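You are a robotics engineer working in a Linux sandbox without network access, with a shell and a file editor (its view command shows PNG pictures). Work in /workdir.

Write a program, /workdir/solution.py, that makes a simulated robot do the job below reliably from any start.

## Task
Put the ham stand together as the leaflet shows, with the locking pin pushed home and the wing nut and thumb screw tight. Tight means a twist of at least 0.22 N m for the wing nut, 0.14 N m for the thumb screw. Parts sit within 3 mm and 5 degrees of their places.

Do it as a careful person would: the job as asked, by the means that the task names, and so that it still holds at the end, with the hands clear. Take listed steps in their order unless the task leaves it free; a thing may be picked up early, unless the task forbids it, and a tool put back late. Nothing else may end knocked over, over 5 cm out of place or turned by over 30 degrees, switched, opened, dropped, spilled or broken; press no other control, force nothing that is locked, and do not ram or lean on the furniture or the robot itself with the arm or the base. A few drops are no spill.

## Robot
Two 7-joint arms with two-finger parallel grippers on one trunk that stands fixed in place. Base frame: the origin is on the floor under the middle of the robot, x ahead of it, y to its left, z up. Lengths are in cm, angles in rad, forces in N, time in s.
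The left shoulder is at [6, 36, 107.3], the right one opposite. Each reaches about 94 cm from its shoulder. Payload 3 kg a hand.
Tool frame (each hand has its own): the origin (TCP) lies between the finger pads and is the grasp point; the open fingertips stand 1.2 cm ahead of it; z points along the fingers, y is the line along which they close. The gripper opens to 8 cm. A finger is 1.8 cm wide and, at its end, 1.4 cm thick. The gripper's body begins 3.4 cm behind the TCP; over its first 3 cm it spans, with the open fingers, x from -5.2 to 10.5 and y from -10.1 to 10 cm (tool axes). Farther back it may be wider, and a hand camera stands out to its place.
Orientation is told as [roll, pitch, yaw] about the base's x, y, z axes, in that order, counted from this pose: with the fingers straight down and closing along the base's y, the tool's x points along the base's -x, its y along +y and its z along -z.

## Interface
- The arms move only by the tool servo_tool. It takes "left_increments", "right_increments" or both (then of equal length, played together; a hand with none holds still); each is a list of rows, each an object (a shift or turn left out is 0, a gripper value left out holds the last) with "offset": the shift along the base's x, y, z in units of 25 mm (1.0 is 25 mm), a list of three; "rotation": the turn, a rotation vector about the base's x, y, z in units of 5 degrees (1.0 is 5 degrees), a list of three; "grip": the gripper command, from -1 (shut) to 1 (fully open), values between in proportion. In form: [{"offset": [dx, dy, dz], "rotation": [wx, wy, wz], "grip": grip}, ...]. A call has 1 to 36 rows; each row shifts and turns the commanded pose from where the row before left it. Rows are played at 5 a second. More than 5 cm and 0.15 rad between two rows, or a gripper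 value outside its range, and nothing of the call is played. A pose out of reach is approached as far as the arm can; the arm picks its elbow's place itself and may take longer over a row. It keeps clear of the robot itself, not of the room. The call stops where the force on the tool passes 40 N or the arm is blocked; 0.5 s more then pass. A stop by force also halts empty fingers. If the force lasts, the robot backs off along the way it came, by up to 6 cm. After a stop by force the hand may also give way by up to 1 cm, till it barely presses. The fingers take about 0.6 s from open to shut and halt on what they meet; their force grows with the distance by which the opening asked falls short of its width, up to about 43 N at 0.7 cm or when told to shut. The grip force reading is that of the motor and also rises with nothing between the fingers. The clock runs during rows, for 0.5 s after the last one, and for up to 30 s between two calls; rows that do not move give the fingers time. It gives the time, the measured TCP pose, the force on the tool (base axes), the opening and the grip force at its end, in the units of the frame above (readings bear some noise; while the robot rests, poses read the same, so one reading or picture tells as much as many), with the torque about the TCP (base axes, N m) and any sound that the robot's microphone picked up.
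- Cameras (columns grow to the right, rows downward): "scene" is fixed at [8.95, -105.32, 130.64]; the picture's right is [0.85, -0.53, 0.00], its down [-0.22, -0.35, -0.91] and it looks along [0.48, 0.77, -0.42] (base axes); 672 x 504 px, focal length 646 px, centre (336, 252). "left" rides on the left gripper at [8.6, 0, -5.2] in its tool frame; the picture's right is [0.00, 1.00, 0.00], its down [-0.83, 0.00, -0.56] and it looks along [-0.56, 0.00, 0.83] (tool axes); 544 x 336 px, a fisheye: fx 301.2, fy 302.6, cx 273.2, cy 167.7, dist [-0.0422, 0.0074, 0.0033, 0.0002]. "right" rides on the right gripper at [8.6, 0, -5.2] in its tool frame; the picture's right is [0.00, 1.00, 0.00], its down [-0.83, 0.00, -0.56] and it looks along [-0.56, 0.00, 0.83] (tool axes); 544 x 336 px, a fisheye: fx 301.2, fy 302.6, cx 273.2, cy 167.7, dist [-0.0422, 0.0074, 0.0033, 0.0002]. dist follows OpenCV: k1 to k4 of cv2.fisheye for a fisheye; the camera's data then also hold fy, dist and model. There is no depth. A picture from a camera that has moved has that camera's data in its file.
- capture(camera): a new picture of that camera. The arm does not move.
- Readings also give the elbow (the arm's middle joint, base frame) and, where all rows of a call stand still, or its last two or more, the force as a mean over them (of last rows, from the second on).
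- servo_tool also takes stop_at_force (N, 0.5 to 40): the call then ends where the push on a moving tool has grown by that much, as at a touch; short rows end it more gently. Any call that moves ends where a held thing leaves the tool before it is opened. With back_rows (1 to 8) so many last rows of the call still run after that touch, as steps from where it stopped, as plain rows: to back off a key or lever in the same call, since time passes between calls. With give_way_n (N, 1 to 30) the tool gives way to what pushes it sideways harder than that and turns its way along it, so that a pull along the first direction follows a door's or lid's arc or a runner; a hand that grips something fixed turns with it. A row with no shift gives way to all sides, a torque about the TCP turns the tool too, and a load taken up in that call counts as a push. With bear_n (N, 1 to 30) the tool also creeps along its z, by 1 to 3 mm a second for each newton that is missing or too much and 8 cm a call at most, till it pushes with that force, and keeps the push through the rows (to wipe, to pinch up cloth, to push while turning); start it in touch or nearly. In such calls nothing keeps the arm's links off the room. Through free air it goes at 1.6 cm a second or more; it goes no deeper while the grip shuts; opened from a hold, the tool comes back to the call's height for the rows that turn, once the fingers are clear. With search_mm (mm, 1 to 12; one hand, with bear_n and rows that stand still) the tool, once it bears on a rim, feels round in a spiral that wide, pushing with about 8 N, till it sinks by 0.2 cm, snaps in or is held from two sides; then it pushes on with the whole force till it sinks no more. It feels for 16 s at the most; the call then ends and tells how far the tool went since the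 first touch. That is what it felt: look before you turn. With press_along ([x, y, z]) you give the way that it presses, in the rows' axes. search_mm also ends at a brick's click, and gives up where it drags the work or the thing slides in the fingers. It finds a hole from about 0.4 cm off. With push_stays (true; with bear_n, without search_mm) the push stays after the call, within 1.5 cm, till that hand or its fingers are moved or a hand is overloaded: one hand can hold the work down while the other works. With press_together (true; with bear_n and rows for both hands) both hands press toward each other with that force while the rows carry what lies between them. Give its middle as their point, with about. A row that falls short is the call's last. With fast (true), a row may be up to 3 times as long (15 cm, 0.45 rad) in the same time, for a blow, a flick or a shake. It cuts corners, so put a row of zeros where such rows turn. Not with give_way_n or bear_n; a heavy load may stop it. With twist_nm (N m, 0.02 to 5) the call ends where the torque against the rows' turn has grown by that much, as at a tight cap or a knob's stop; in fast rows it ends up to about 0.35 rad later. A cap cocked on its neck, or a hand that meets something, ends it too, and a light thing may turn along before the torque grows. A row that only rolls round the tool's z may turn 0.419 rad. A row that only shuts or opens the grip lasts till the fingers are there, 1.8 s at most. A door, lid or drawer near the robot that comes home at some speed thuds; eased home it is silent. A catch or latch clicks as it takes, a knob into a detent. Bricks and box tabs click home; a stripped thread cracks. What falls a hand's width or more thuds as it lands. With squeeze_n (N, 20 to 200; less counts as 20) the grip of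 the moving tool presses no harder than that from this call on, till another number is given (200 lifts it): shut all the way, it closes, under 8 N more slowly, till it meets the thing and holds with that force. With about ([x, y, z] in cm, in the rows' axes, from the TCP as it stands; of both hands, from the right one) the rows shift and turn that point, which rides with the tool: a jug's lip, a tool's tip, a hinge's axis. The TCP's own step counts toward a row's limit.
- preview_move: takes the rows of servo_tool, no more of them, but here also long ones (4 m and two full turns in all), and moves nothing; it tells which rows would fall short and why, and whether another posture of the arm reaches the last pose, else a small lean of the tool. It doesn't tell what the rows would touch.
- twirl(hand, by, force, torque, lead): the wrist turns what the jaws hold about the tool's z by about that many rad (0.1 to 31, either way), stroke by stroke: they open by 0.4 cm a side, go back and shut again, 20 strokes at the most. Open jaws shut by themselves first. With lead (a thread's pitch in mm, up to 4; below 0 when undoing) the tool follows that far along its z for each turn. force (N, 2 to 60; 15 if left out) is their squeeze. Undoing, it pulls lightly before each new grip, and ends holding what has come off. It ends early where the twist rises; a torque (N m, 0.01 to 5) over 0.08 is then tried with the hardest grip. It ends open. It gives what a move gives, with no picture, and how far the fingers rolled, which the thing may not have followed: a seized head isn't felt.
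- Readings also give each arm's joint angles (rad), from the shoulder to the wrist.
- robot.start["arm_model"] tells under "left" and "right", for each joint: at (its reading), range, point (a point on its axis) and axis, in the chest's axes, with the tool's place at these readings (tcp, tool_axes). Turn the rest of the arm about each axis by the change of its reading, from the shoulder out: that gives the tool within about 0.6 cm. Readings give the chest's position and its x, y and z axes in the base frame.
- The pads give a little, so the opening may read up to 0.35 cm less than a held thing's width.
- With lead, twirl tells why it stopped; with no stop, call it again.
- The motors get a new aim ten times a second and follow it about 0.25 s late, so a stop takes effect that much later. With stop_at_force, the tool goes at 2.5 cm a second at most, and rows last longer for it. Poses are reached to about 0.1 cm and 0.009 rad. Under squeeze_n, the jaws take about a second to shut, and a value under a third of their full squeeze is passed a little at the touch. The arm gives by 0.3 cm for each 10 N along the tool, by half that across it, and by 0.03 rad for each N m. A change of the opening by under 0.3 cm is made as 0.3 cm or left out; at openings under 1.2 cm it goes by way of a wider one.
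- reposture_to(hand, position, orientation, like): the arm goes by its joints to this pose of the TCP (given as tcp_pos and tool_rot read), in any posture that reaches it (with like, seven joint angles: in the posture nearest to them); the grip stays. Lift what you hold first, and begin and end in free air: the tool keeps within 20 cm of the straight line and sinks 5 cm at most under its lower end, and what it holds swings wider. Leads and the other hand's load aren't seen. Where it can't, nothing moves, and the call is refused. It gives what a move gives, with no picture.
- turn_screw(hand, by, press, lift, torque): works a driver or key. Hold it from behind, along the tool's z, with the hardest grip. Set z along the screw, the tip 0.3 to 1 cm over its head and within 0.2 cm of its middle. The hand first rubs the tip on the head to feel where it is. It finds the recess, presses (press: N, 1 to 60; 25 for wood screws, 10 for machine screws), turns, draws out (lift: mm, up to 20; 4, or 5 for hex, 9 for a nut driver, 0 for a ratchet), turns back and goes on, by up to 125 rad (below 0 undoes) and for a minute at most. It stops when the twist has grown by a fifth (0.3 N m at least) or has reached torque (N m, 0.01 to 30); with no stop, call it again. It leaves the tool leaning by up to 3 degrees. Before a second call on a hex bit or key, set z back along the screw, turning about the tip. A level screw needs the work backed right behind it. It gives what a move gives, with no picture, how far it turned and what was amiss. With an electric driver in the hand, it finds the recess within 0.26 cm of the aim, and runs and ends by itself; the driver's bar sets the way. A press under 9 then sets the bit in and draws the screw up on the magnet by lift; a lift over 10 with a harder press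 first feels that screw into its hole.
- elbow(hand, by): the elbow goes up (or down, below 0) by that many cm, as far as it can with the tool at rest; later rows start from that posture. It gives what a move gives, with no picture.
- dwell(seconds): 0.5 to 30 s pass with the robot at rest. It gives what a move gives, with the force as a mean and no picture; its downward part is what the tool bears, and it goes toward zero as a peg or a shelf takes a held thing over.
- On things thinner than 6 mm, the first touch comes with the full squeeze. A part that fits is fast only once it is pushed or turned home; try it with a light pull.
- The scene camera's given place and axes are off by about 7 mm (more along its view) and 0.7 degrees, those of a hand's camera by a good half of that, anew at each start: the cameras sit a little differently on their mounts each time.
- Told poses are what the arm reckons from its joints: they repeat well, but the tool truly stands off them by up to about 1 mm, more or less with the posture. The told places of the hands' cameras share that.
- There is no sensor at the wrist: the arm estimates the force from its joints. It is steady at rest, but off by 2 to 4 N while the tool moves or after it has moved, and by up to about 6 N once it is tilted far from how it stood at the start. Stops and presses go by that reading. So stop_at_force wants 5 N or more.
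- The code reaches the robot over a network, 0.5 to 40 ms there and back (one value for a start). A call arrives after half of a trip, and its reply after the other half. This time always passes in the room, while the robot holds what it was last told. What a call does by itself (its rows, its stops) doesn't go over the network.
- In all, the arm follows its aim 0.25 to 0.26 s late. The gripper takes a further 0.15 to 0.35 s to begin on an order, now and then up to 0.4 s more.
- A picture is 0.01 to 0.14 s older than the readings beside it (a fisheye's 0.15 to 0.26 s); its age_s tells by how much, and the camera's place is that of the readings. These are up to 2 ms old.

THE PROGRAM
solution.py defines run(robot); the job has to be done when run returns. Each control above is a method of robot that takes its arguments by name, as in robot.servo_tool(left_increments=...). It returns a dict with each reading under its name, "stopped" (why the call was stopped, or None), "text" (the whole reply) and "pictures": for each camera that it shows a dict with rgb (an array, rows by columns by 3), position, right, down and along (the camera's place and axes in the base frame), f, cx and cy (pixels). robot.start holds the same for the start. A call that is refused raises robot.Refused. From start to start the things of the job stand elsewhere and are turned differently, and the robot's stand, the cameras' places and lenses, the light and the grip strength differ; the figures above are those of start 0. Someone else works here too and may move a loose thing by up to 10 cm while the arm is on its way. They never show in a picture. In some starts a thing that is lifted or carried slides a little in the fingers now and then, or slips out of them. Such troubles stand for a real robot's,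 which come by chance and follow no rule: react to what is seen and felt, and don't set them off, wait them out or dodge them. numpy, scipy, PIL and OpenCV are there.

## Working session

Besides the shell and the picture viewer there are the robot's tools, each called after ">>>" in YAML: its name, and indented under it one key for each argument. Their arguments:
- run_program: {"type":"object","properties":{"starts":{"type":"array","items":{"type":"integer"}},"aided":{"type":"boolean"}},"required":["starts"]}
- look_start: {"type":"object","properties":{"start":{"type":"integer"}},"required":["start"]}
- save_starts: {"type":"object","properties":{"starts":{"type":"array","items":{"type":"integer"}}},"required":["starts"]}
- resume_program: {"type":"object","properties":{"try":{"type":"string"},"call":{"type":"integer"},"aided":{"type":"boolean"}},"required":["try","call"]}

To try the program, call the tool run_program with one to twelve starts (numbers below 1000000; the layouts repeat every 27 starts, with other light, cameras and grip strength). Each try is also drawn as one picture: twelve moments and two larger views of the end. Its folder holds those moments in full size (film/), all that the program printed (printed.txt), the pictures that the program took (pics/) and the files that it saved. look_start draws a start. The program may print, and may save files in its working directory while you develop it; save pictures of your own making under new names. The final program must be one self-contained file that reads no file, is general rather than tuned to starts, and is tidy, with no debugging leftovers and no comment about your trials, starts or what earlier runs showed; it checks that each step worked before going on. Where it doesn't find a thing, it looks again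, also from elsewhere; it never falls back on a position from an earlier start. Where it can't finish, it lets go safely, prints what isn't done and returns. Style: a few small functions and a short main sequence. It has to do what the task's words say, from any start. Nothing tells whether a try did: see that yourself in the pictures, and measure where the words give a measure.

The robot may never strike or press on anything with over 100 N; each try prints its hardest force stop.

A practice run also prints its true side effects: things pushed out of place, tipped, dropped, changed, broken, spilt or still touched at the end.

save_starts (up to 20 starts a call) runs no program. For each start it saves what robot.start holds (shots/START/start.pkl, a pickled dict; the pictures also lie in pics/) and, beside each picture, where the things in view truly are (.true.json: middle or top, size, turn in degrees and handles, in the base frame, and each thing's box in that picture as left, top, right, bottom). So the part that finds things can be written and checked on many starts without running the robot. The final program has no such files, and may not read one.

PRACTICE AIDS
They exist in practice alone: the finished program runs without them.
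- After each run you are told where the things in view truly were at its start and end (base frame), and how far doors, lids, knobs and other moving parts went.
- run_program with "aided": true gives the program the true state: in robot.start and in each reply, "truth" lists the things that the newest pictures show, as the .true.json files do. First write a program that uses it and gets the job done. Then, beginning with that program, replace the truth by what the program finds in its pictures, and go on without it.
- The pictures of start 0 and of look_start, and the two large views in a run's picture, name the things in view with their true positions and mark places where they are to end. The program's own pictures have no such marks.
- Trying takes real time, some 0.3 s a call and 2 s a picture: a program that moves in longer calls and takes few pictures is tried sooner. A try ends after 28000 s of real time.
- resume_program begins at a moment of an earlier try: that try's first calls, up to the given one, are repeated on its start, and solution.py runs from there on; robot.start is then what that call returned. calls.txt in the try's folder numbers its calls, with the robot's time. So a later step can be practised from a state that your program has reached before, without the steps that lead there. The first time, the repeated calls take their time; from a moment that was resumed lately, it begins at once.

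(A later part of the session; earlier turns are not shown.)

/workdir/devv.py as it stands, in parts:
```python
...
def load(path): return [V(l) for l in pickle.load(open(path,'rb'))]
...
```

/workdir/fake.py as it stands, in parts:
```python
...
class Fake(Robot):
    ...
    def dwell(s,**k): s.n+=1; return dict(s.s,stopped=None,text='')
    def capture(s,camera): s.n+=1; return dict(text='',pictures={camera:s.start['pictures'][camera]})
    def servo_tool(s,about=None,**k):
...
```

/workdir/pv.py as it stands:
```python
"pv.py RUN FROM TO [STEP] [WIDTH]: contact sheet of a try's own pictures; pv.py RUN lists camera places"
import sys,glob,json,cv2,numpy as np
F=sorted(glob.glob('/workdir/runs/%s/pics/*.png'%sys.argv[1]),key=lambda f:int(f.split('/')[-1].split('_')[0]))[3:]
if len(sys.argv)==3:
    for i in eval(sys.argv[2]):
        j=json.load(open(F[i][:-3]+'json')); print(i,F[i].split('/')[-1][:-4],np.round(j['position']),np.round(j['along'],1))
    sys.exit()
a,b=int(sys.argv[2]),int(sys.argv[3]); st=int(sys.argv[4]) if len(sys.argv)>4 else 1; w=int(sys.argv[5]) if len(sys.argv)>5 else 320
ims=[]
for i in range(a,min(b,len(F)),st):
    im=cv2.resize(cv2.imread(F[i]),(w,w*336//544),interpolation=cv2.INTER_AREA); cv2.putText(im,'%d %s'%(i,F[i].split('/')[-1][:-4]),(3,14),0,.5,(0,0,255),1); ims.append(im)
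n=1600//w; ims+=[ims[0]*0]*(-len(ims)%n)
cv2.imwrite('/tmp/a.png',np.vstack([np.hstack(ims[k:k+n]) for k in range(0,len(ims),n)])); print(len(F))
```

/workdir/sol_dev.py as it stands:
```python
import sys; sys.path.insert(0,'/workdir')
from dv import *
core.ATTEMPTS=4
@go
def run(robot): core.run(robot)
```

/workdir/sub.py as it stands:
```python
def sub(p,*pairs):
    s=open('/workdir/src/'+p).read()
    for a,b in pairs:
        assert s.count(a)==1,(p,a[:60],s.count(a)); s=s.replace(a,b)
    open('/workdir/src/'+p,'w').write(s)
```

```bash
cd /workdir; python - <<'EOF'
import glob,json,numpy as np
F=sorted(glob.glob('/workdir/runs/040_start257/pics/*.json'),key=lambda f:int(f.split('/')[-1].split('_')[0]))[3:]
C=[l.split() for l in open('/workdir/runs/040_start257/calls.txt')]
cap=[c for c in C if c[3]=='capture']
for i,(f,c) in enumerate(zip(F,cap)):
    j=json.load(open(f))
    if 68<=i<=76: print(i,c[0],c[1],f.split('_')[-1][0],np.round(j['position'],1),np.round(j['along'],2),np.round(j['right'],2))
print(' '.join('%s:%s%s'%(c[0],c[1],c[3][0]) for c in C[385:420]))
EOF
python pv.py 040_start257 70 76 1 520
```

```text
68 363 663.8 l [49.   5.9 91. ] [ 0.51 -0.09 -0.86] [0.18 0.98 0.  ]
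69 376 675.9 l [49.   6.  90.8] [ 0.51 -0.09 -0.86] [0.18 0.98 0.  ]
70 379 683.2 l [70.   9.6 95. ] [-0.03 -0.08 -1.  ] [ 0.87 -0.5   0.01]
71 382 686.3 l [69.9  9.3 92.6] [-0.02 -0.06 -1.  ] [ 0.86 -0.51  0.01]
72 388 693.0 l [69.   7.7 94.6] [-0.02 -0.05 -1.  ] [ 0.87 -0.5   0.  ]
73 393 727.8 r [63.2 -2.7 91.4] [ 0.3   0.51 -0.81] [-0.88  0.48 -0.02]
74 408 754.0 l [ 35.3  26.6 125.1] [ 0.56 -0.   -0.83] [0. 1. 0.]
75 410 755.0 r [ 35.3 -21.3 125.2] [ 0.57 -0.   -0.82] [0. 1. 0.]
76 414 776.5 l [ 65.3  10.  107.1] [ 0.31  0.11 -0.94] [-0.35  0.94 -0.  ]
386:692.0s 387:693.0d 388:693.0c 389:717.1s 390:718.5s 391:726.8s 392:727.8d 393:727.8c 394:728.8s 395:729.9s 396:731.4s 397:732.1s 398:732.8s 399:733.5s 400:734.2s 401:735.4s 402:736.2s 403:738.1s 404:746.6s 405:749.6s 406:753.0s 407:754.0d 408:754.0c 409:755.0d 410:755.0c 411:771.6s 412:775.5s 413:776.5d 414:776.5c 415:781.2s 416:782.2d 417:782.2c 418:786.5s 419:787.5d 420:787.5c
169
```

View /tmp/a.png

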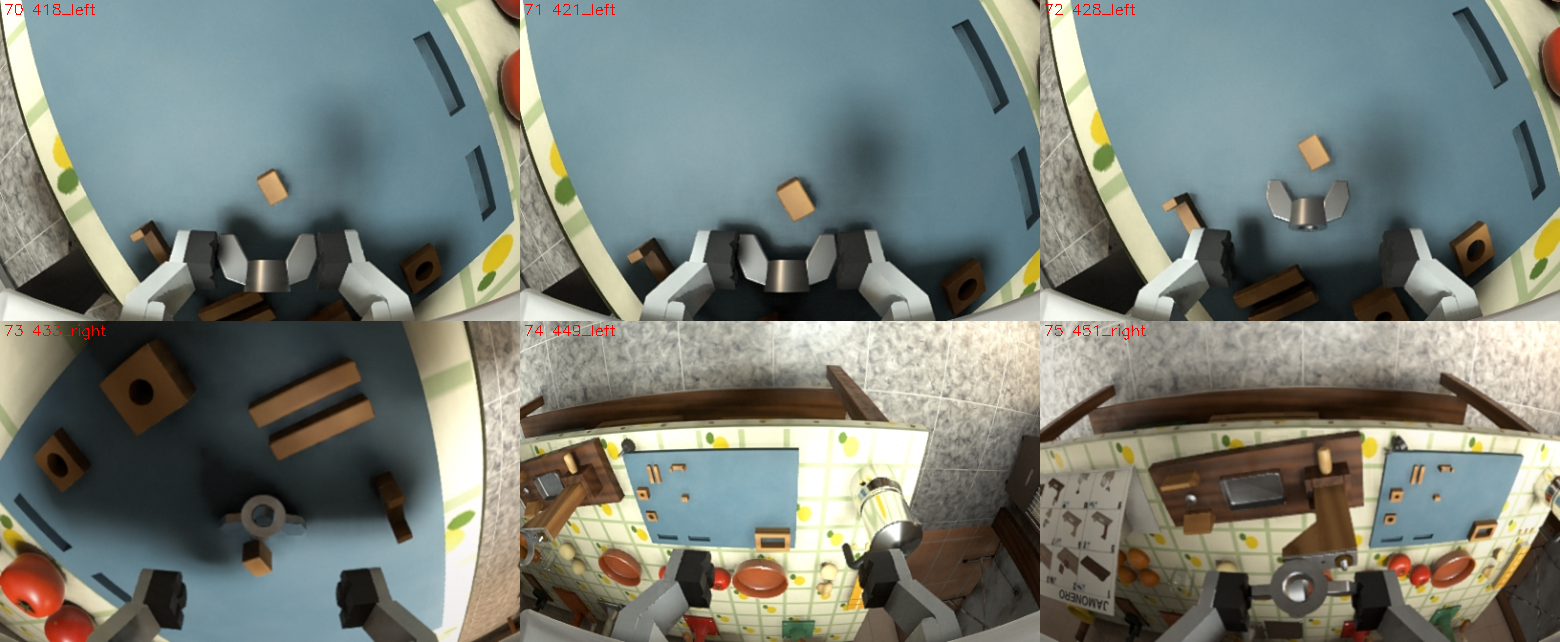

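```bash
cd /workdir; cat > pl.py <<'EOF'
"pl.py RUN FROM TO: the pictures of a final try with call, clock, camera place and the tool's tilt"
import sys,glob,json,numpy as np
R='/workdir/runs/'+sys.argv[1]
F=sorted(glob.glob(R+'/pics/*.json'),key=lambda f:int(f.split('/')[-1].split('_')[0]))[3:]
C=[l.split() for l in open(R+'/calls.txt')]; cap=[c for c in C if c[3]=='capture']; out=[]
for i,(f,c) in enumerate(zip(F,cap)):
    j=json.load(open(f)); p,a,d=(np.array(j[k]) for k in('position','along','down')); z=.83*a-.56*d; x=-.56*a-.83*d; t=p-8.6*x+5.2*z
    if len(sys.argv)==2:
        if p[0]<37 and p[2]>123 and 'left' in f: out.append('%d(c%s)'%(i,c[0]))
    elif int(sys.argv[2])<=i<int(sys.argv[3]): out.append('%d c%s %s%s t%.0f%s'%(i,c[0],f.split('_')[-1][0],t.round(1),np.degrees(np.arccos(-z[2]/np.linalg.norm(z))),'\n' if len(out)%3==2 else ' |'))
print(*out)
EOF
for s in 245 246 251 253 255 261 262 265; do echo -n "$s stocks: "; python pl.py 040_start$s; done; python pl.py 040_start255 62 92
```

```text
245 stocks: 0(c4) 29(c102) 64(c285) 96(c492) 120(c619) 142(c708) 172(c843) 233(c1272)
246 stocks: 0(c4) 42(c211) 59(c283) 108(c561) 149(c877)
251 stocks: 0(c4) 59(c291) 121(c713)
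253 stocks: 0(c4) 34(c138) 136(c761) 155(c845) 177(c951)
255 stocks: 0(c4) 22(c90) 71(c366) 96(c478) 167(c970)
261 stocks: 0(c4) 87(c478) 134(c843)
262 stocks: 0(c4) 26(c93) 63(c285) 79(c356) 101(c446) 123(c534) 145(c626) 218(c1194)
265 stocks: 0(c4) 26(c93) 73(c355) 92(c438) 108(c514) 127(c600) 146(c690) 165(c777) 216(c1139)
62 c307 l[ 68.8 -20.1  85.8] t19 | 63 c313 l[ 67.8 -19.6  88.5] t19 | 64 c319 r[ 69.3 -20.4  88.4] t1
 65 c331 r[ 69.2 -20.4  88.4] t2 | 66 c334 r[ 74.8 -20.3  86.1] t0 | 67 c337 r[ 74.8 -20.1  85.5] t0
 68 c350 r[ 69.2 -20.4  88.8] t0 | 69 c353 r[ 69.3 -20.4  86.2] t0 | 70 c359 r[ 69.4 -20.5  88.9] t1
 71 c366 l[ 44.   21.7 119.9] t0 | 72 c368 r[ 44.  -26.3 120.1] t0 | 73 c372 l[ 67.3  25.3 109.6] t0
 74 c375 l[ 75.7  27.3 110.8] t30 | 75 c378 l[ 71.6  13.4 109.6] t0 | 76 c381 l[ 78.3  31.8 109.7] t0
 77 c385 r[ 71.  -22.1 101.9] t0 | 78 c388 r[ 74.4 -19.6 102.4] t15 | 79 c391 r[ 72.5 -17.  101.9] t0
 80 c394 r[ 74.3 -24.4 101.8] t1 | 81 c397 r[ 69.8 -18.5  97.3] t15 | 82 c400 r[ 68.  -19.7  97.3] t0
 83 c403 r[ 70.6 -20.1  97.3] t1 | 84 c406 r[ 72.7 -30.6  92.5] t15 | 85 c409 r[ 74.8 -33.5  93.1] t0
 86 c413 r[ 69.3 -20.3  88.3] t2 | 87 c426 r[ 69.2 -20.4  88.4] t2 | 88 c429 r[ 74.8 -20.2  86. ] t1
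 89 c432 r[ 74.7 -20.2  85.1] t1 | 90 c441 r[ 74.6 -20.2  87.6] t1 | 91 c446 l[ 84.4  33.4 106. ] t7
```

```bash
cd /workdir; python pl.py 040_start255 55 62;  python pl.py 040_start255 90 98; sed -n '445,480p' runs/040_start255/calls.txt | awk '{printf "%s:%s%s ",$1,$2,substr($4,1,1)}'; python - <<'EOF'
import glob,cv2,numpy as np
F=sorted(glob.glob('/workdir/runs/040_start255/pics/*.png'),key=lambda f:int(f.split('/')[-1].split('_')[0]))[3:]
ims=[]
for i in [60,62,63,64,65,66,67,68,70,91,92,93,94,95,96,97]:
    im=cv2.resize(cv2.imread(F[i]),(400,247),interpolation=cv2.INTER_AREA); cv2.putText(im,str(i),(3,14),0,.5,(0,0,255),1); ims.append(im)
cv2.imwrite('/tmp/a.png',np.vstack([np.hstack(ims[k:k+4]) for k in range(0,16,4)]))
EOF
```

```text
55 c264 r[79.4  7.4 87.3] t15 | 56 c268 r[ 75.  -32.7  87.3] t14 | 57 c271 r[ 75.  -32.6  86.3] t14
 58 c283 r[ 75.9 -32.1  87.9] t14 | 59 c288 l[68.8 33.6 86.5] t15 | 60 c300 l[68.8 32.8 86.7] t15
 61 c304 l[ 68.7 -20.   87.8] t16 |
90 c441 r[ 74.6 -20.2  87.6] t1 | 91 c446 l[ 84.4  33.4 106. ] t7 | 92 c457 l[ 85.   33.4 104.1] t7
 93 c462 l[ 68.9  -3.7 105.4] t0 | 94 c465 l[ 68.9  -4.1 103.7] t0 | 95 c471 l[ 68.9  -4.  107.3] t1
 96 c478 l[ 44.   23.1 120. ] t0 | 97 c480 r[ 44.  -24.9 120.1] t0 |
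445:864.6d 446:864.6c 447:865.5s 448:867.2s 449:868.7s 450:869.4s 451:870.1s 452:870.8s 453:871.5s 454:873.4s 455:875.1s 456:876.1d 457:876.1c 458:884.5s 459:887.6s 460:891.6s 461:892.6d 462:892.6c 463:894.3s 464:895.3d 465:895.3c 466:896.4s 467:898.6s 468:899.7s 469:901.4s 470:902.4d 471:902.5c 472:903.9s 473:905.8s 474:911.6s 475:914.8s 476:918.0s 477:919.0d 478:919.0c 479:920.0d 480:920.1c 
```

View /tmp/a.png

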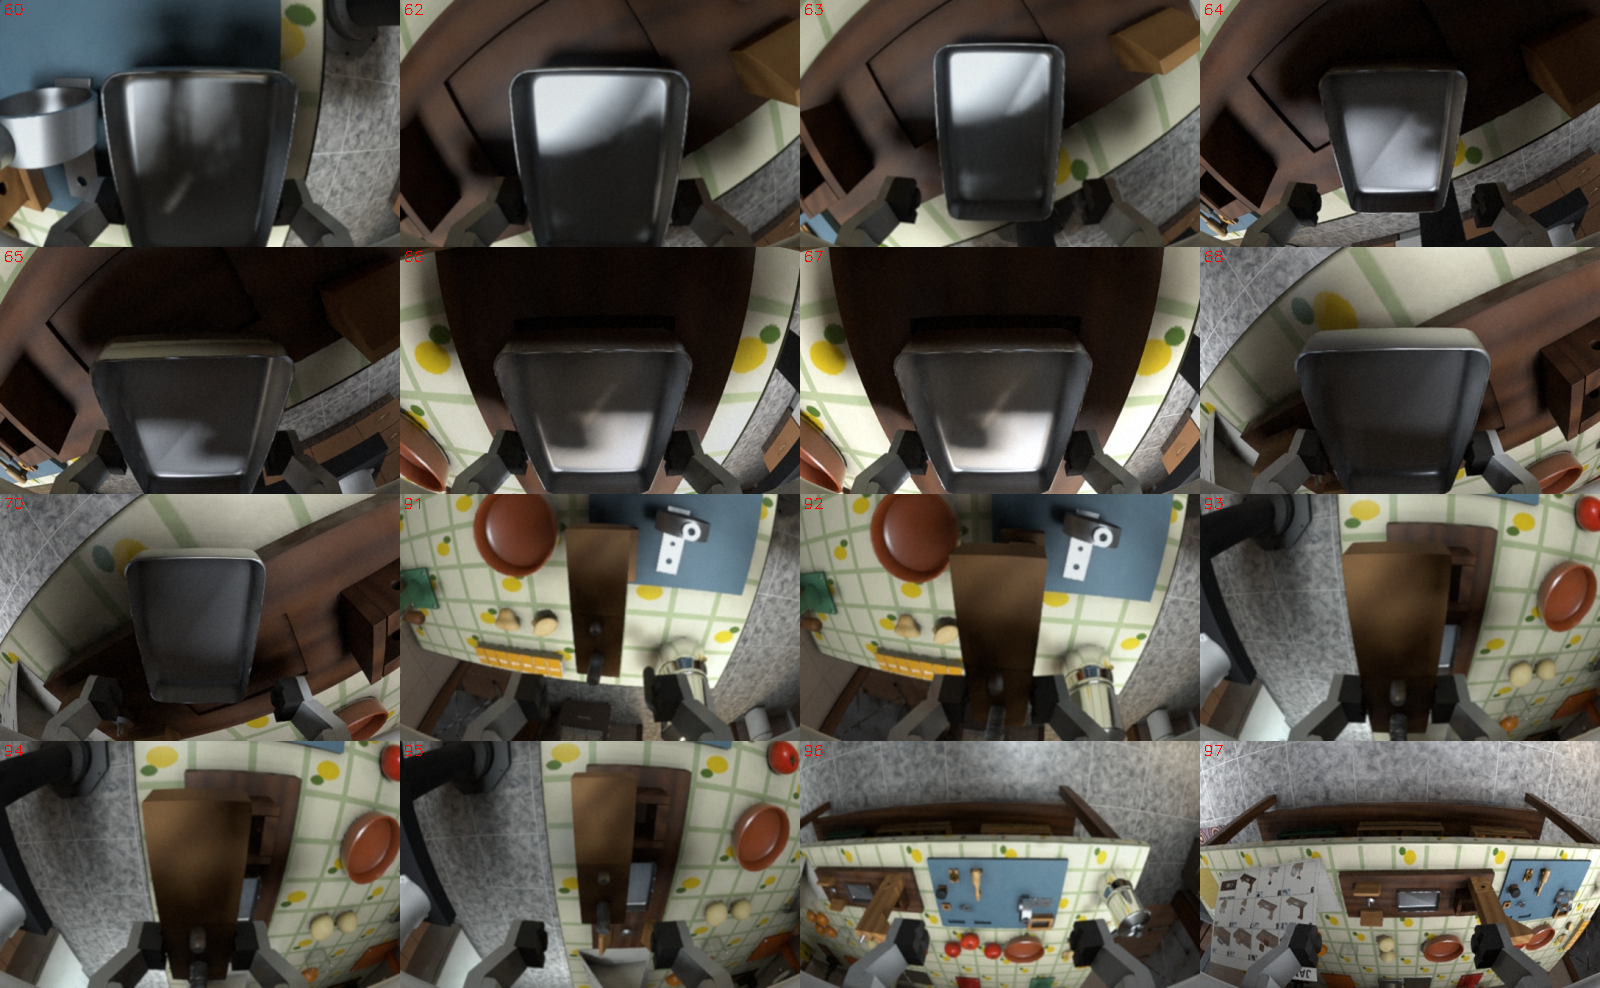

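```bash
cd /workdir; cat > pw.py <<'EOF'
"pw.py RUN '[ids]' [width] [x0 y0 x1 y1]: chosen pictures of a final try"
import sys,glob,cv2,numpy as np
F=sorted(glob.glob('/workdir/runs/%s/pics/*.png'%sys.argv[1]),key=lambda f:int(f.split('/')[-1].split('_')[0]))[3:]
w=int(sys.argv[3]) if len(sys.argv)>3 else 400; x0,y0,x1,y1=map(int,sys.argv[4:8]) if len(sys.argv)>4 else (0,0,544,336); ims=[]
for i in eval(sys.argv[2]):
    im=cv2.resize(cv2.imread(F[i])[y0:y1,x0:x1],(w,w*(y1-y0)//(x1-x0)),interpolation=cv2.INTER_AREA); cv2.putText(im,'%d %s'%(i,F[i].split('_')[-1][0]),(3,14),0,.5,(0,0,255),1); ims.append(im)
n=1600//w; ims+=[ims[0]*0]*(-len(ims)%n)
cv2.imwrite('/tmp/a.png',np.vstack([np.hstack(ims[k:k+n]) for k in range(0,len(ims),n)]))
EOF
python pl.py 040_start265 62 74; python pl.py 040_start265 85 93; python pl.py 040_start265 104 109; sed -n '312,356p' runs/040_start265/calls.txt | awk '{printf "%s:%s%s ",$1,$2,substr($4,1,1)}'; python pw.py 040_start265 "[65,66,67,68,69,70,71,72,87,88,89,90]"
```

```text
62 c283 l[ 58.3 -22.3 105. ] t16 | 63 c288 r[56.3 22.1 87.2] t31 | 64 c301 r[58.3 22.  87.1] t30
 65 c306 l[ 60.8 -13.7  98.4] t30 | 66 c308 r[ 69.7 -24.5  85.7] t31 | 67 c310 l[ 60.8 -13.7  98.4] t30
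 68 c313 r[ 68.7 -24.5  85.7] t31 | 69 c315 l[ 60.8 -13.7  98.4] t30 | 70 c340 l[ 51.9 -24.7  89. ] t30
 71 c345 l[ 65.5 -17.   97.2] t30 | 72 c348 l[ 66.1 -16.7 103.7] t14 | 73 c355 l[ 44.   21.7 120. ] t0

85 c394 r[ 64.3 -27.9 104.5] t0 | 86 c397 r[ 62.8 -22.7 104.6] t15 | 87 c401 r[ 53.  -21.9 104.6] t15
 88 c405 r[ 66.7 -24.6  88.8] t30 | 89 c423 l[ 51.3 -25.   88.9] t30 | 90 c428 l[ 65.2 -16.9  97.3] t30
 91 c431 l[ 65.8 -16.7 103.7] t15 | 92 c438 l[ 43.9  23.1 120. ] t1 |
104 c476 r[ 67.4 -22.6  95.6] t30 | 105 c479 r[ 62.6 -22.8 104.6] t15 | 106 c483 r[ 52.8 -22.1 104.6] t15
 107 c489 r[ 67.2 -24.7  88.2] t43 | 108 c514 l[ 43.9  26.9 120. ] t0 |
312:586.9d 313:586.9c 314:587.9d 315:587.9c 316:589.2s 317:590.3s 318:592.5s 319:602.5s 320:605.8s 321:607.5s 322:609.2s 323:611.0s 324:612.7s 325:614.4s 326:616.1s 327:617.8s 328:619.5s 329:621.2s 330:622.9s 331:624.6s 332:626.4s 333:628.1s 334:629.8s 335:631.1s 336:632.8s 337:634.4s 338:635.9s 339:636.9d 340:636.9c 341:645.5s 342:646.4s 343:656.2s 344:657.2d 345:657.2c 346:662.0s 347:663.0d 348:663.0c 349:664.5s 350:666.4s 351:674.0s 352:677.4s 353:680.4s 354:681.4d 355:681.4c 356:682.4d 
```

View /tmp/a.png

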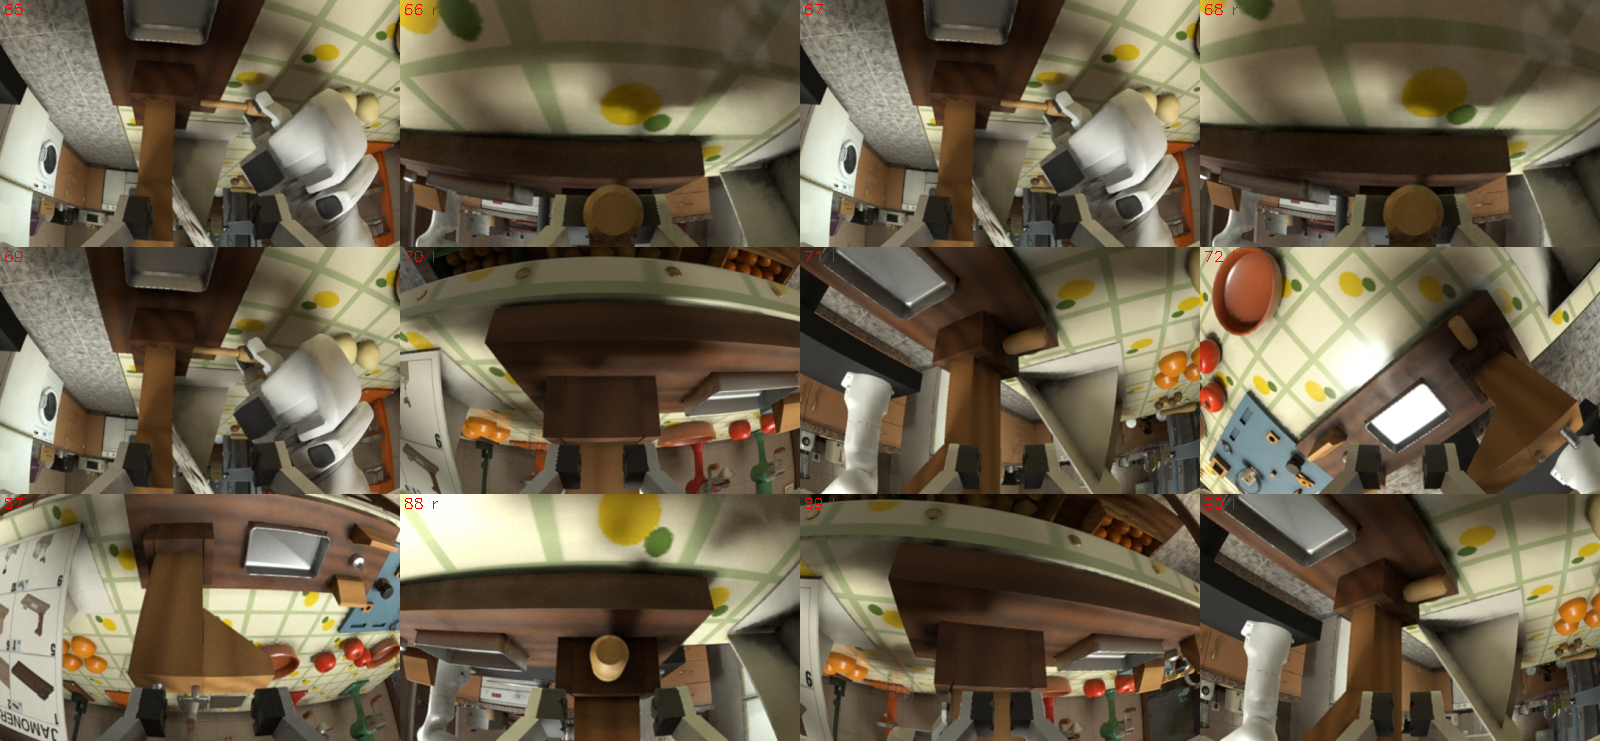

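```bash
cd /workdir; ls runs/040_start245/film | head -30 | tr '\n' ' '; for r in runs/039_start{217,221,223,225,226,227,229,231,232,233,236,242}; do echo "== $r"; sed -n '/INSTALL pin/,/INSTALL collar/p' $r/trace.txt | grep -E "bear|inspect|Trouble" | sed -E 's/^ *[0-9]+ +[0-9]+ +[0-9]+ +//; s/\[\[.*\]\]//; s/ +/ /g' | awk '/bear/{printf "%s%s:%s ",substr($2,1,1),$3,$(NF-2)$(NF-3);next}/fit/{next}{print}' | cut -c1-420; done
```

```text
00_0s.png 01_65s.png 02_171s.png 03_251s.png 04_414s.png 05_634s.png 06_981s.png 07_1288s.png 08_1591s.png 09_1863s.png 10_2300s.png 11_2838s.png == runs/039_start217
r20:-0.20. l10:0.03[4.94 l10:0.03[4.84 l15:0.03[4.5 l15:0.05[4.15 l15:0.06[3.75 l15:0.03[3.53 l19:[2.76-0.1] l19:[1.870.1] l19:[1.04-0.1] l19:[0.15] l19:[-0.11-0.1] l19:[-0.120.] r2:-0.20.2 inspected [-0.03 0.05 0.68]
== runs/039_start221
r20:-0.1[-0. l10:[4.970.2] l10:[4.94] l15:0.06[4.6 l15:[4.340.1] l15:0.05[4.17 l19:[3.5-0.1] l19:0.05[2.75 l19:0.05[2.09 l19:0.06[1.36 l19:[0.71-0.1] l19:0.07[0.08 l19:[-0.02-0.2] r2:-0.20.3 inspected [0.03 0.11 0.95]
== runs/039_start223
r20:-0.2[-0.1 l10:[4.960.5] l10:[4.86] l15:[4.520.1] l15:[4.26-0.1] l15:[4.060.] l19:[3.4-0.1] l19:[2.70.1] l19:[2.010.1] l19:[1.340.1] l19:[0.6-0.1] l19:[0.02-0.1] l19:[0.020.] r2:[-0.1-0.01] inspected [-0.06 0.05 0.67]
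== runs/039_start225
r20:0.2[ l10:[5.040.1] l10:[5.040.] l15:[4.69] l15:[4.360.] l15:[4.160.] l19:[3.380.1] l19:[2.58-0.2] l19:[1.80.1] l19:[1.180.1] l19:[0.62-0.1] l19:[0.05] l19:[0.040.] r2:0.1[ inspected [0.01 0.14 0.38]
== runs/039_start226
r20:-0.4[-0. l10:[5.07-0.1] l10:[5.050.] l15:[4.690.3] l15:[4.34-0.1] l15:[3.970.1] l15:[3.610.] l15:[3.25-0.1] l15:[2.880.] l15:[2.520.] l15:[2.110.1] l15:[1.67] l15:[1.29-0.1] l15:[0.83] l15:[0.480.] l15:[0.27-0.3] r2:-0.10.4 inspected [0.1 0.15 0.71]
== runs/039_start227
r20:-0.1[-0.1 l10:[4.93] l10:0.06[4.89 l15:[4.340.1] l15:[3.850.1] l15:[3.370.] l15:[2.89-0.1] l15:[2.44] l15:[2.010.1] l15:[1.530.] l15:[1.06] l15:[0.57-0.1] l15:[0.34] r2:-0.40.3 inspected [0.21 0.16 0.65]
== runs/039_start229
r20:0.2[ l10:[4.98] l10:[4.94-0.3] l15:[4.450.3] l15:[3.85-0.1] l15:[3.290.1] l15:[2.78-0.1] l15:[2.270.1] l15:[1.69-0.1] l15:[1.25-0.1] l15:[0.70.1] l15:[0.32-0.1] l15:[0.140.1] r2:[-0.1-0.03] inspected [-0.04 0.12 0.53]
== runs/039_start231
r20:0.[ l10:[4.59-0.2] l10:[4.02-0.2] l10:[3.550.] l10:[2.950.1] l10:[2.30.] l10:[1.78-0.1] l10:[1.10.1] l10:[0.530.] l10:0.08[0.16 l10:[0.15] r2:0.4[ inspected [0.01 0.19 0.74]
== runs/039_start232
r20:-0.50.3 l10:[5.030.] l10:[4.970.1] l15:[4.490.1] l15:[4.-0.1] l15:[3.320.] l15:[2.670.] l15:0.07[2.03 l15:[1.49-0.1] l15:[0.74] l15:[0.140.] l15:[0.140.] r2:0.[ inspected [0.03 0.06 0.84]
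== runs/039_start233
r20:-0.40.1 l10:[4.850.1] l10:[4.770.] l15:[4.25] l15:[3.66-0.1] l15:[3.090.1] l15:[2.390.] l15:[1.74-0.1] l15:[1.080.1] l15:[0.490.1] l15:[0.01-0.1] l15:[-0.0.] r2:-0.10.2 inspected [0.01 0.14 0.58]
== runs/039_start236
r20:0.2[ l10:[4.96] l10:[4.850.] l15:[4.180.1] l15:[3.63-0.1] l15:[2.970.1] l15:[2.33-0.1] l15:[1.72-0.1] l15:[1.050.1] l15:[0.550.] l15:[0.1-0.1] l15:[0.10.] r2:[-0.1-0.13] inspected [0.07 0.16 1.33]
== runs/039_start242
r20:-0.40.1 l10:[4.980.2] l10:[4.950.] l15:[4.480.] l15:[4.1] l15:[3.770.] l15:0.05[3.12 l15:0.08[2.88 l19:[1.940.] l19:[0.970.] l19:[0.13] l19:[0.12] r2:0.1[0.2 inspected [0.13 0.1 0.58]
```

```bash
cd /workdir; python pl.py 040_start245 86 97; python pl.py 040_start245 114 121; python pl.py 040_start245 137 143;  python pl.py 040_start245 162 173; python pl.py 040_start245 186 196; sed -n '578,619p;676,708p;780,843p' runs/040_start245/calls.txt | awk '{printf "%s:%.1f%s ",$1,$2-p,substr($4,1,1); p=$2}' | cut -c1-1500
```

```text
86 c382 l[ 56.6 -26.1 107.3] t16 | 87 c385 l[ 56.6 -26.1 106.4] t15 | 88 c393 l[ 56.6 -25.1 103.6] t15
 89 c398 r[56.2 17.  87.3] t31 | 90 c408 r[58.  17.1 87.6] t31 | 91 c412 r[ 68.2 -29.8  86. ] t42
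 92 c415 r[ 67.4 -29.7  86. ] t41 | 93 c477 l[ 49.5 -30.2  88.5] t45 | 94 c482 l[ 63.9 -20.2  97.5] t31
 95 c485 l[ 63.8 -24.9 104. ] t30 | 96 c492 l[ 43.9  23.1 119.9] t0 |
114 c560 r[63.5 13.4 84.1] t1 | 115 c566 r[63.5 13.3 86.7] t1 | 116 c570 r[64.9 11.7 86.5] t30
 117 c581 r[64.1 13.1 86.8] t30 | 118 c584 r[ 68.  -30.5  85.9] t41 | 119 c587 r[ 67.3 -30.6  85.9] t42
 120 c619 l[ 44.   26.9 120. ] t0 |
137 c683 r[ 69.8 -30.7  86. ] t40 | 138 c686 r[ 68.9 -30.6  85.9] t40 | 139 c692 r[67.   5.4 86.7] t29
 140 c695 r[67.   5.3 84.2] t32 | 141 c701 r[66.9  3.6 86.2] t31 | 142 c708 l[ 44.   22.4 120. ] t0

162 c775 r[ 51.1 -24.4 106.7] t16 | 163 c780 l[66.9  4.5 86.8] t15 | 164 c789 l[67.   5.4 86.8] t15
 165 c792 l[69.4 10.9 86.8] t14 | 166 c795 l[69.4 10.8 84.2] t15 | 167 c801 l[69.4  9.9 86.5] t15
 168 c806 r[69.3 10.7 86.4] t29 | 169 c819 r[69.4 12.9 86.8] t29 | 170 c822 r[ 67.6 -30.7  86. ] t40
 171 c825 r[ 66.9 -30.6  86.2] t41 | 172 c843 l[ 44.   22.5 120. ] t0 |
186 c887 r[ 70.5 -28.   93. ] t30 | 187 c890 r[ 67.7 -24.7  93. ] t30 | 188 c893 r[ 63.  -26.3 102.6] t30
 189 c896 r[ 62.4 -31.1 106.7] t15 | 190 c902 r[ 69.1 -30.2  85.2] t42 | 191 c915 r[ 66.8 -30.   86.1] t42
 192 c918 r[60.5 23.1 86.6] t14 | 193 c921 r[60.5 23.2 84.3] t17 | 194 c927 r[59.5 23.9 86.6] t18
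 195 c931 r[58.7 24.3 86.4] t30 |
578:1126.7s 579:1.7s 580:1.0d 581:0.0c 582:7.0s 583:1.2d 584:0.0c 585:1.2s 586:1.0d 587:0.0c 588:1.0s 589:1.1s 590:1.6s 591:9.1s 592:0.7s 593:1.4s 594:1.2s 595:1.1s 596:3.8s 597:5.2s 598:0.7s 599:0.8s 600:0.9s 601:0.8s 602:0.8s 603:1.0s 604:0.8s 605:0.8s 606:0.9s 607:0.7s 608:0.8s 609:1.5s 610:0.7s 611:1.4s 612:1.9s 613:8.9s 614:3.1r 615:6.4s 616:2.9s 617:3.4s 618:1.0d 619:0.1c 676:138.1s 677:1.3s 678:1.7s 679:1.0d 680:0.0c 681:7.0s 682:1.2d 683:0.1c 684:1.1s 685:1.0d 686:0.0c 687:1.0s 688:1.4s 689:1.5s 690:14.6s 691:1.0d 692:0.0c 693:2.0s 694:1.0d 695:0.0c 696:1.0s 697:1.7s 698:1.4s 699:1.5s 700:1.0d 701:0.0c 702:1.4s 703:1.9s 704:6.7s 705:3.2s 706:2.9s 707:1.0d 708:0.0c 780:194.7c 781:0.8s 782:1.2s 783:1.5s 784:0.7s 785:0.7s 786:1.3s 787:1.7s 788:1.0d 789:0.0c 790:2.8s 791:1.0d 792:0.0c 793:2.1s 794:1.0d 795:0.0c 796:1.1s 797:1.7s 798:1.8s 799:1.5s 800:1.0d 801:0.0c 802:6.0s 803:1.3s 804:7.0s 805:1.0d 806:0.0c 807:0.8s 808:1.1s 809:1.4s 810:0.6s 811:0.7s 812:0.8s 813:0.7s 814:0.7s 815:0.7s 816:1.3s 817:1.7s 818:1.0d 819:0.0c 820:6.9s 821:1.3d 822:0.0c 823:1.2s 824:1.0d 825:0.0c 826:1.1s 827:1.1s 828:1.5s 829:8.7s 830:0.8s 831:1.2s 832:1.4s 833:1.3s 834:0.7s 835:2.2s 836:1.7s 837:1.8s 838:7.1s 839:7.7s 840:3.2s 841:3.0s 842:1.0d 843:0.0c 
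```

```bash
cd /workdir; cat > solution.py <<'EOF'
import sys; sys.path.insert(0,'/workdir')
import sub
def run(robot):
    def show(tag, r): print(tag, r.get('stopped'), r['right_tcp_pos'], r['right_contact_force'], r['right_wrist_torque'], r['right_grip_width'], r['right_finger_force'])
    show('start', robot.start)
    show('dwell', robot.dwell(seconds=.5)); robot.capture(camera='right')
    show('grip', robot.servo_tool(right_increments=[dict(grip=-1), {}], squeeze_n=200))
    show('dwell', robot.dwell(seconds=.5)); robot.capture(camera='right')
    show('open', robot.servo_tool(right_increments=[dict(grip=.4), {}]))
    show('dwell', robot.dwell(seconds=.5)); robot.capture(camera='right')
EOF
```

```text
(no output)
```

>>> resume_program:
  try: "040_start257"
  call: 400

```text
start 257: the program ran to its end; ended at 739 s after 8 calls; force stops 3, the hardest at 101 N; side effects: ham parts is still touched; ham nut is still touched; picture: runs/041_start257/film.png
truly, at the start (base frame, cm): ham stand base middle [65.4, -29.8, 83.5], turned -82.0 degrees; upright arm middle [80.0, 22.2, 92.4], turned -90.0 degrees; locking pin middle [65.7, 7.0, 83.2], turned -90.0 degrees; cradle block middle [81.4, 7.5, 83.6], turned -90.0 degrees; cradle block middle [81.4, -0.5, 83.6], turned -90.0 degrees; steel spike middle [74.5, -2.5, 82.9], turned -90.0 degrees; drip dish middle [61.0, 20.3, 82.4], turned 7.0 degrees; hoof collar middle [72.0, 16.5, 85.3], turned -90.0 degrees; brass washer middle [63.5, 1.3, 82.4], turned -90.0 degrees; wing nut middle [57.7, 4.4, 81.1], turned -101.0 degrees; thumb screw middle [58.2, -4.3, 81.6], turned -159.0 degrees; ham stand parts board middle [71.5, 12.0, 81.7], turned -90.0 degrees; coffee pot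 middle [69.0, 43.0, 90.0], turned -40.0 degrees
truly, at the end (base frame, cm): ham stand base middle [65.5, -29.8, 83.5], turned -82.0 degrees; upright arm middle [63.9, -18.7, 92.0], turned -82.0 degrees; locking pin middle [61.1, -16.8, 85.2], turned -81.0 degrees; cradle block middle [71.8, -41.5, 84.3], turned 98.0 degrees; cradle block middle [62.7, -42.8, 84.3], turned -81.0 degrees; steel spike middle [67.2, -42.2, 83.5], turned -112.0 degrees; drip dish middle [65.5, -29.8, 83.3], turned 99.0 degrees; hoof collar middle [63.9, -18.8, 104.9], turned -82.0 degrees; brass washer middle [63.5, -15.8, 101.7], turned 158.0 degrees; wing nut middle [67.6, 5.0, 82.1], turned 152.0 degrees; thumb screw middle [58.1, -4.4, 81.6], turned -155.0 degrees; ham stand parts board middle [71.5, 12.0, 81.7], turned -90.0 degrees; ripe tomato middle [89.7, 3.0, 82.4], turned -150.0 degrees; ripe tomato middle [95.1, 10.2, 82.5], turned -120.0 degrees; ripe tomato middle [95.2, -3.9, 82.5], turned 180.0 degrees; clay dish on the table middle [95.0, 21.0, 81.8], turned 180.0 degrees
start None [67.73, 5.27, 82.71] [1.7, -1.8, 1.6] [0.05, 0.3, -0.13] 5.88 0.0
dwell None [67.73, 5.29, 82.71] [1.5, -0.7, 2.5] [0.09, 0.29, -0.17] 5.88 0.0
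grip stopped in row 2 (right hand): the force on the tool passed its limit at 101 N (the readings are from after the stop); the commanded pose is now the measured one [67.7, 5.36, 82.81] [1.0, -0.1, 1.2] [-0.03, 0.15, -0.07] 3.89 30.3
dwell stopped (right hand): the force on the tool passed its limit at 93 N (the readings are from after the stop); the commanded pose is now the measured one [67.78, 5.36, 83.02] [1.6, 0.0, 2.6] [0.07, 0.13, 0.02] 3.89 29.5
open stopped in row 1 (right hand): the force on the tool passed its limit at 78 N (the readings are from after the stop); the commanded pose is now the measured one [67.66, 5.29, 82.69] [0.6, -0.2, 2.9] [0.1, 0.29, -0.04] 5.59 0.0
dwell None [67.68, 5.24, 82.67] [0.2, -0.4, 1.0] [0.1, 0.16, -0.03] 3.89 29.4
```

```bash
cd /workdir; ls runs/041_start257/pics runs/041_start257/film | tr '\n' ' '; python - <<'EOF'
import glob,cv2,numpy as np
F=sorted(glob.glob('/workdir/runs/041_start257/pics/*right.png'))[-3:]
cv2.imwrite('/tmp/a.png',np.hstack([cv2.resize(np.uint8(255*(cv2.imread(f)[150:,130:410]/255)**.6),None,fx=1.9,fy=1.9,interpolation=cv2.INTER_CUBIC) for f in F]))
EOF
```

```text
runs/041_start257/film: 00_0s.png 01_36s.png 02_60s.png 03_100s.png 04_148s.png 05_207s.png 06_257s.png 07_330s.png 08_416s.png 09_487s.png 10_607s.png 11_739s.png  runs/041_start257/pics: 444_right.json 444_right.png 447_right.json 447_right.png 450_right.json 450_right.png 
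```

View /tmp/a.png

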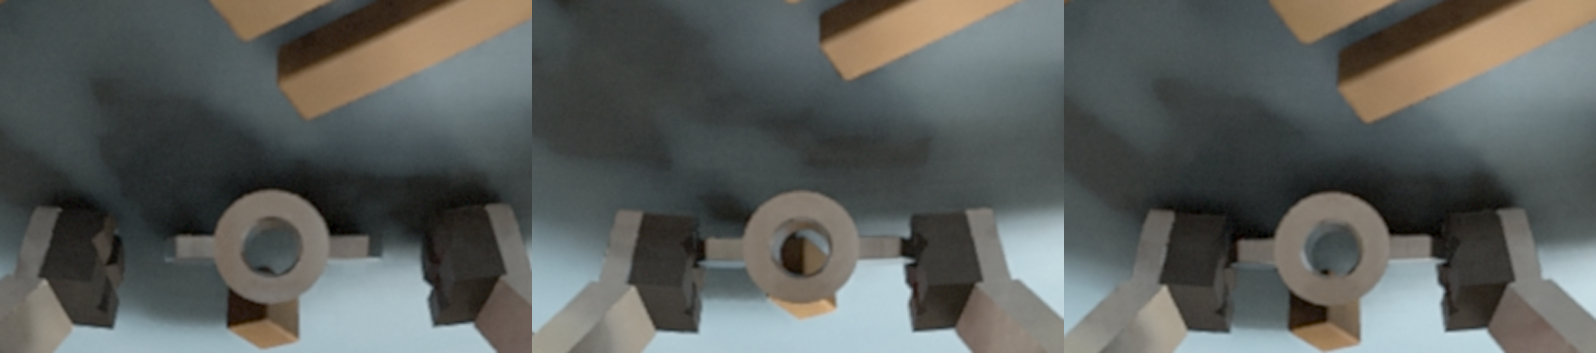

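```bash
cd /workdir; cat > solution.py <<'EOF'
import sys; sys.path.insert(0,'/workdir')
import sub, numpy as np, re
def run(robot):
    p0=np.array(robot.start['right_tcp_pos']); last=[robot.start]
    def do(r):
        last[0]=r; s=r.get('stopped')
        return '%s z%.2f f%.0f w%.2f' % (re.findall(r'\d+ N',s)[0] if s else '-', r['right_tcp_pos'][2], r['right_contact_force'][2], r['right_grip_width'])
    def go(p):
        for _ in range(4):
            d=p-np.array(last[0]['right_tcp_pos'])
            if np.linalg.norm(d)<.04: break
            do(robot.servo_tool(right_increments=[dict(offset=list(d/2.5))]))
    for dz,sq in [(.3,200),(.2,200),(.1,200),(.1,20),(0,20),(-.1,20),(0,200),(-.1,200),(-.2,200),(.15,200)]:
        go(p0+(0,0,dz)); a=do(robot.dwell(seconds=.5))
        b=do(robot.servo_tool(right_increments=[dict(grip=-1), {}], squeeze_n=sq))
        c=do(robot.dwell(seconds=1))
        for _ in range(3):
            d=do(robot.servo_tool(right_increments=[dict(grip=.47), {}]))
            if d[0]=='-': break
        print(dz,sq,a,'|',b,'|',c,'|',d)
    robot.capture(camera='right')
EOF
```

```text
(no output)
```

>>> resume_program:
  try: "040_start257"
  call: 400

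```text
start 257: the program ran to its end; ended at 810 s after 70 calls; force stops 3, the hardest at 59 N; side effects: none; picture: runs/042_start257/film.png
truly, at the start (base frame, cm): ham stand base middle [65.4, -29.8, 83.5], turned -82.0 degrees; upright arm middle [80.0, 22.2, 92.4], turned -90.0 degrees; locking pin middle [65.7, 7.0, 83.2], turned -90.0 degrees; cradle block middle [81.4, 7.5, 83.6], turned -90.0 degrees; cradle block middle [81.4, -0.5, 83.6], turned -90.0 degrees; steel spike middle [74.5, -2.5, 82.9], turned -90.0 degrees; drip dish middle [61.0, 20.3, 82.4], turned 7.0 degrees; hoof collar middle [72.0, 16.5, 85.3], turned -90.0 degrees; brass washer middle [63.5, 1.3, 82.4], turned -90.0 degrees; wing nut middle [57.7, 4.4, 81.1], turned -101.0 degrees; thumb screw middle [58.2, -4.3, 81.6], turned -159.0 degrees; ham stand parts board middle [71.5, 12.0, 81.7], turned -90.0 degrees; coffee pot middle [69.0, 43.0, 90.0], turned -40.0 degrees
truly, at the end (base frame, cm): ham stand base middle [65.5, -29.8, 83.5], turned -82.0 degrees; upright arm middle [63.9, -18.7, 92.0], turned -82.0 degrees; locking pin middle [61.1, -16.8, 85.2], turned -81.0 degrees; cradle block middle [71.8, -41.5, 84.3], turned 98.0 degrees; cradle block middle [62.7, -42.8, 84.3], turned -81.0 degrees; steel spike middle [67.2, -42.2, 83.5], turned -112.0 degrees; drip dish middle [65.5, -29.8, 83.3], turned 99.0 degrees; hoof collar middle [63.9, -18.8, 104.9], turned -82.0 degrees; wing nut middle [67.4, 4.8, 82.2], turned 153.0 degrees; thumb screw middle [58.1, -4.4, 81.6], turned -155.0 degrees; ham stand parts board middle [71.5, 12.0, 81.7], turned -90.0 degrees; ripe tomato middle [89.7, 3.0, 82.4], turned -150.0 degrees; ripe tomato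 middle [95.1, 10.2, 82.5], turned -120.0 degrees; ripe tomato middle [95.2, -3.9, 82.5], turned 180.0 degrees; clay dish on the table middle [95.0, 21.0, 81.8], turned 180.0 degrees; small clay dish middle [95.0, -20.0, 81.8], turned 180.0 degrees
0.3 200 - z83.01 f0 w5.88 | - z83.01 f-0 w3.85 | - z83.01 f0 w3.85 | - z83.01 f0 w5.85
0.2 200 - z82.98 f-0 w5.85 | - z82.97 f-0 w3.85 | - z82.97 f-0 w3.85 | - z82.97 f-0 w5.85
0.1 200 - z82.83 f-0 w5.85 | - z82.83 f-0 w3.85 | - z82.83 f-0 w3.85 | - z82.83 f-0 w5.85
0.1 20 - z82.83 f-0 w5.85 | - z82.82 f-0 w3.89 | - z82.82 f-0 w3.89 | - z82.82 f-0 w5.88
0 20 - z82.73 f-0 w5.88 | - z82.71 f2 w3.92 | - z82.71 f3 w3.92 | - z82.72 f3 w5.88
-0.1 20 - z82.71 f7 w5.81 | 59 N z82.67 f1 w3.89 | 40 N z82.66 f1 w3.89 | - z82.67 f-1 w5.88
0 200 - z82.69 f-1 w5.88 | - z82.69 f-1 w3.85 | - z82.69 f-1 w3.85 | - z82.68 f-1 w5.85
-0.1 200 - z82.65 f2 w5.85 | - z82.65 f2 w3.81 | - z82.65 f1 w3.81 | - z82.65 f4 w5.88
-0.2 200 - z82.65 f12 w5.88 | 40 N z82.65 f2 w3.81 | - z82.66 f0 w3.81 | - z82.66 f0 w5.88
0.15 200 - z82.88 f1 w5.88 | - z82.88 f1 w3.81 | - z82.88 f1 w3.81 | - z82.88 f1 w5.88
```

```bash
cd /workdir; cp sol_dev.py solution.py; python pl.py 040_start251 51 60; python pl.py 040_start245 56 65;python pl.py 040_start262 94 102; python pl.py 040_start262 116 124; python pw.py 040_start251 "[53,54,55,56]"; cp /tmp/a.png /tmp/b1.png; python pw.py 040_start245 "[59,60,61,62]"; cp /tmp/a.png /tmp/b2.png; python pw.py 040_start262 "[96,97,98,99,118,119,120,121]"; python -c "
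import cv2,numpy as np
cv2.imwrite('/tmp/a.png',np.uint8(255*(np.vstack([cv2.imread('/tmp/%s.png'%n) for n in('b1','b2','a')])/255)**.7))"
```

```text
51 c242 r[ 71.5 -31.8  88.4] t1 | 52 c246 r[58.8 28.2 87.1] t15 | 53 c259 r[58.6 29.2 87.2] t14
 54 c262 r[ 71.7 -22.5  86.2] t14 | 55 c265 r[ 71.8 -22.6  85.4] t14 | 56 c278 r[ 71.7 -23.5  88.3] t14
 57 c281 r[ 70.1 -18.5  96.1] t15 | 58 c284 r[ 70.4 -19.5  96.2] t0 | 59 c291 l[ 44.   26.8 120. ] t0

56 c234 l[56.6 -4.3 88.2] t1 | 57 c240 l[58.8 32.4 86.8] t0 | 58 c253 l[58.6 32.5 86.8] t1
 59 c256 l[ 56.6 -16.7  85.9] t1 | 60 c259 l[ 56.6 -16.9  85. ] t1 | 61 c272 l[ 56.8 -16.9  87.9] t2
 62 c275 l[ 58.3 -16.   96.5] t15 | 63 c278 l[ 58.3 -16.6  96.5] t0 | 64 c285 l[ 43.9  21.7 120. ] t1

94 c407 l[68.6 34.7 86.8] t0 | 95 c416 l[68.6 34.9 86.9] t0 | 96 c419 l[ 66.2 -14.8  85.9] t1
 97 c422 l[ 66.3 -14.6  85.1] t1 | 98 c432 l[ 66.1 -14.5  88.2] t1 | 99 c436 l[ 63.8 -18.7  96.5] t15
 100 c439 l[ 65.6 -13.5  96.1] t15 | 101 c446 l[ 44.   26.9 120. ] t0 |
116 c494 r[ 66.1 -17.9  88. ] t3 | 117 c503 r[ 66.1 -17.7  88. ] t2 | 118 c506 r[ 66.1 -17.7  86.2] t1
 119 c509 r[ 66.1 -17.7  85.1] t1 | 120 c521 r[ 66.  -17.8  88. ] t1 | 121 c524 r[ 68.3 -17.4  96.7] t15
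 122 c527 r[ 66.5 -19.   96.8] t1 | 123 c534 l[ 44.   22.3 119.9] t0 |
```

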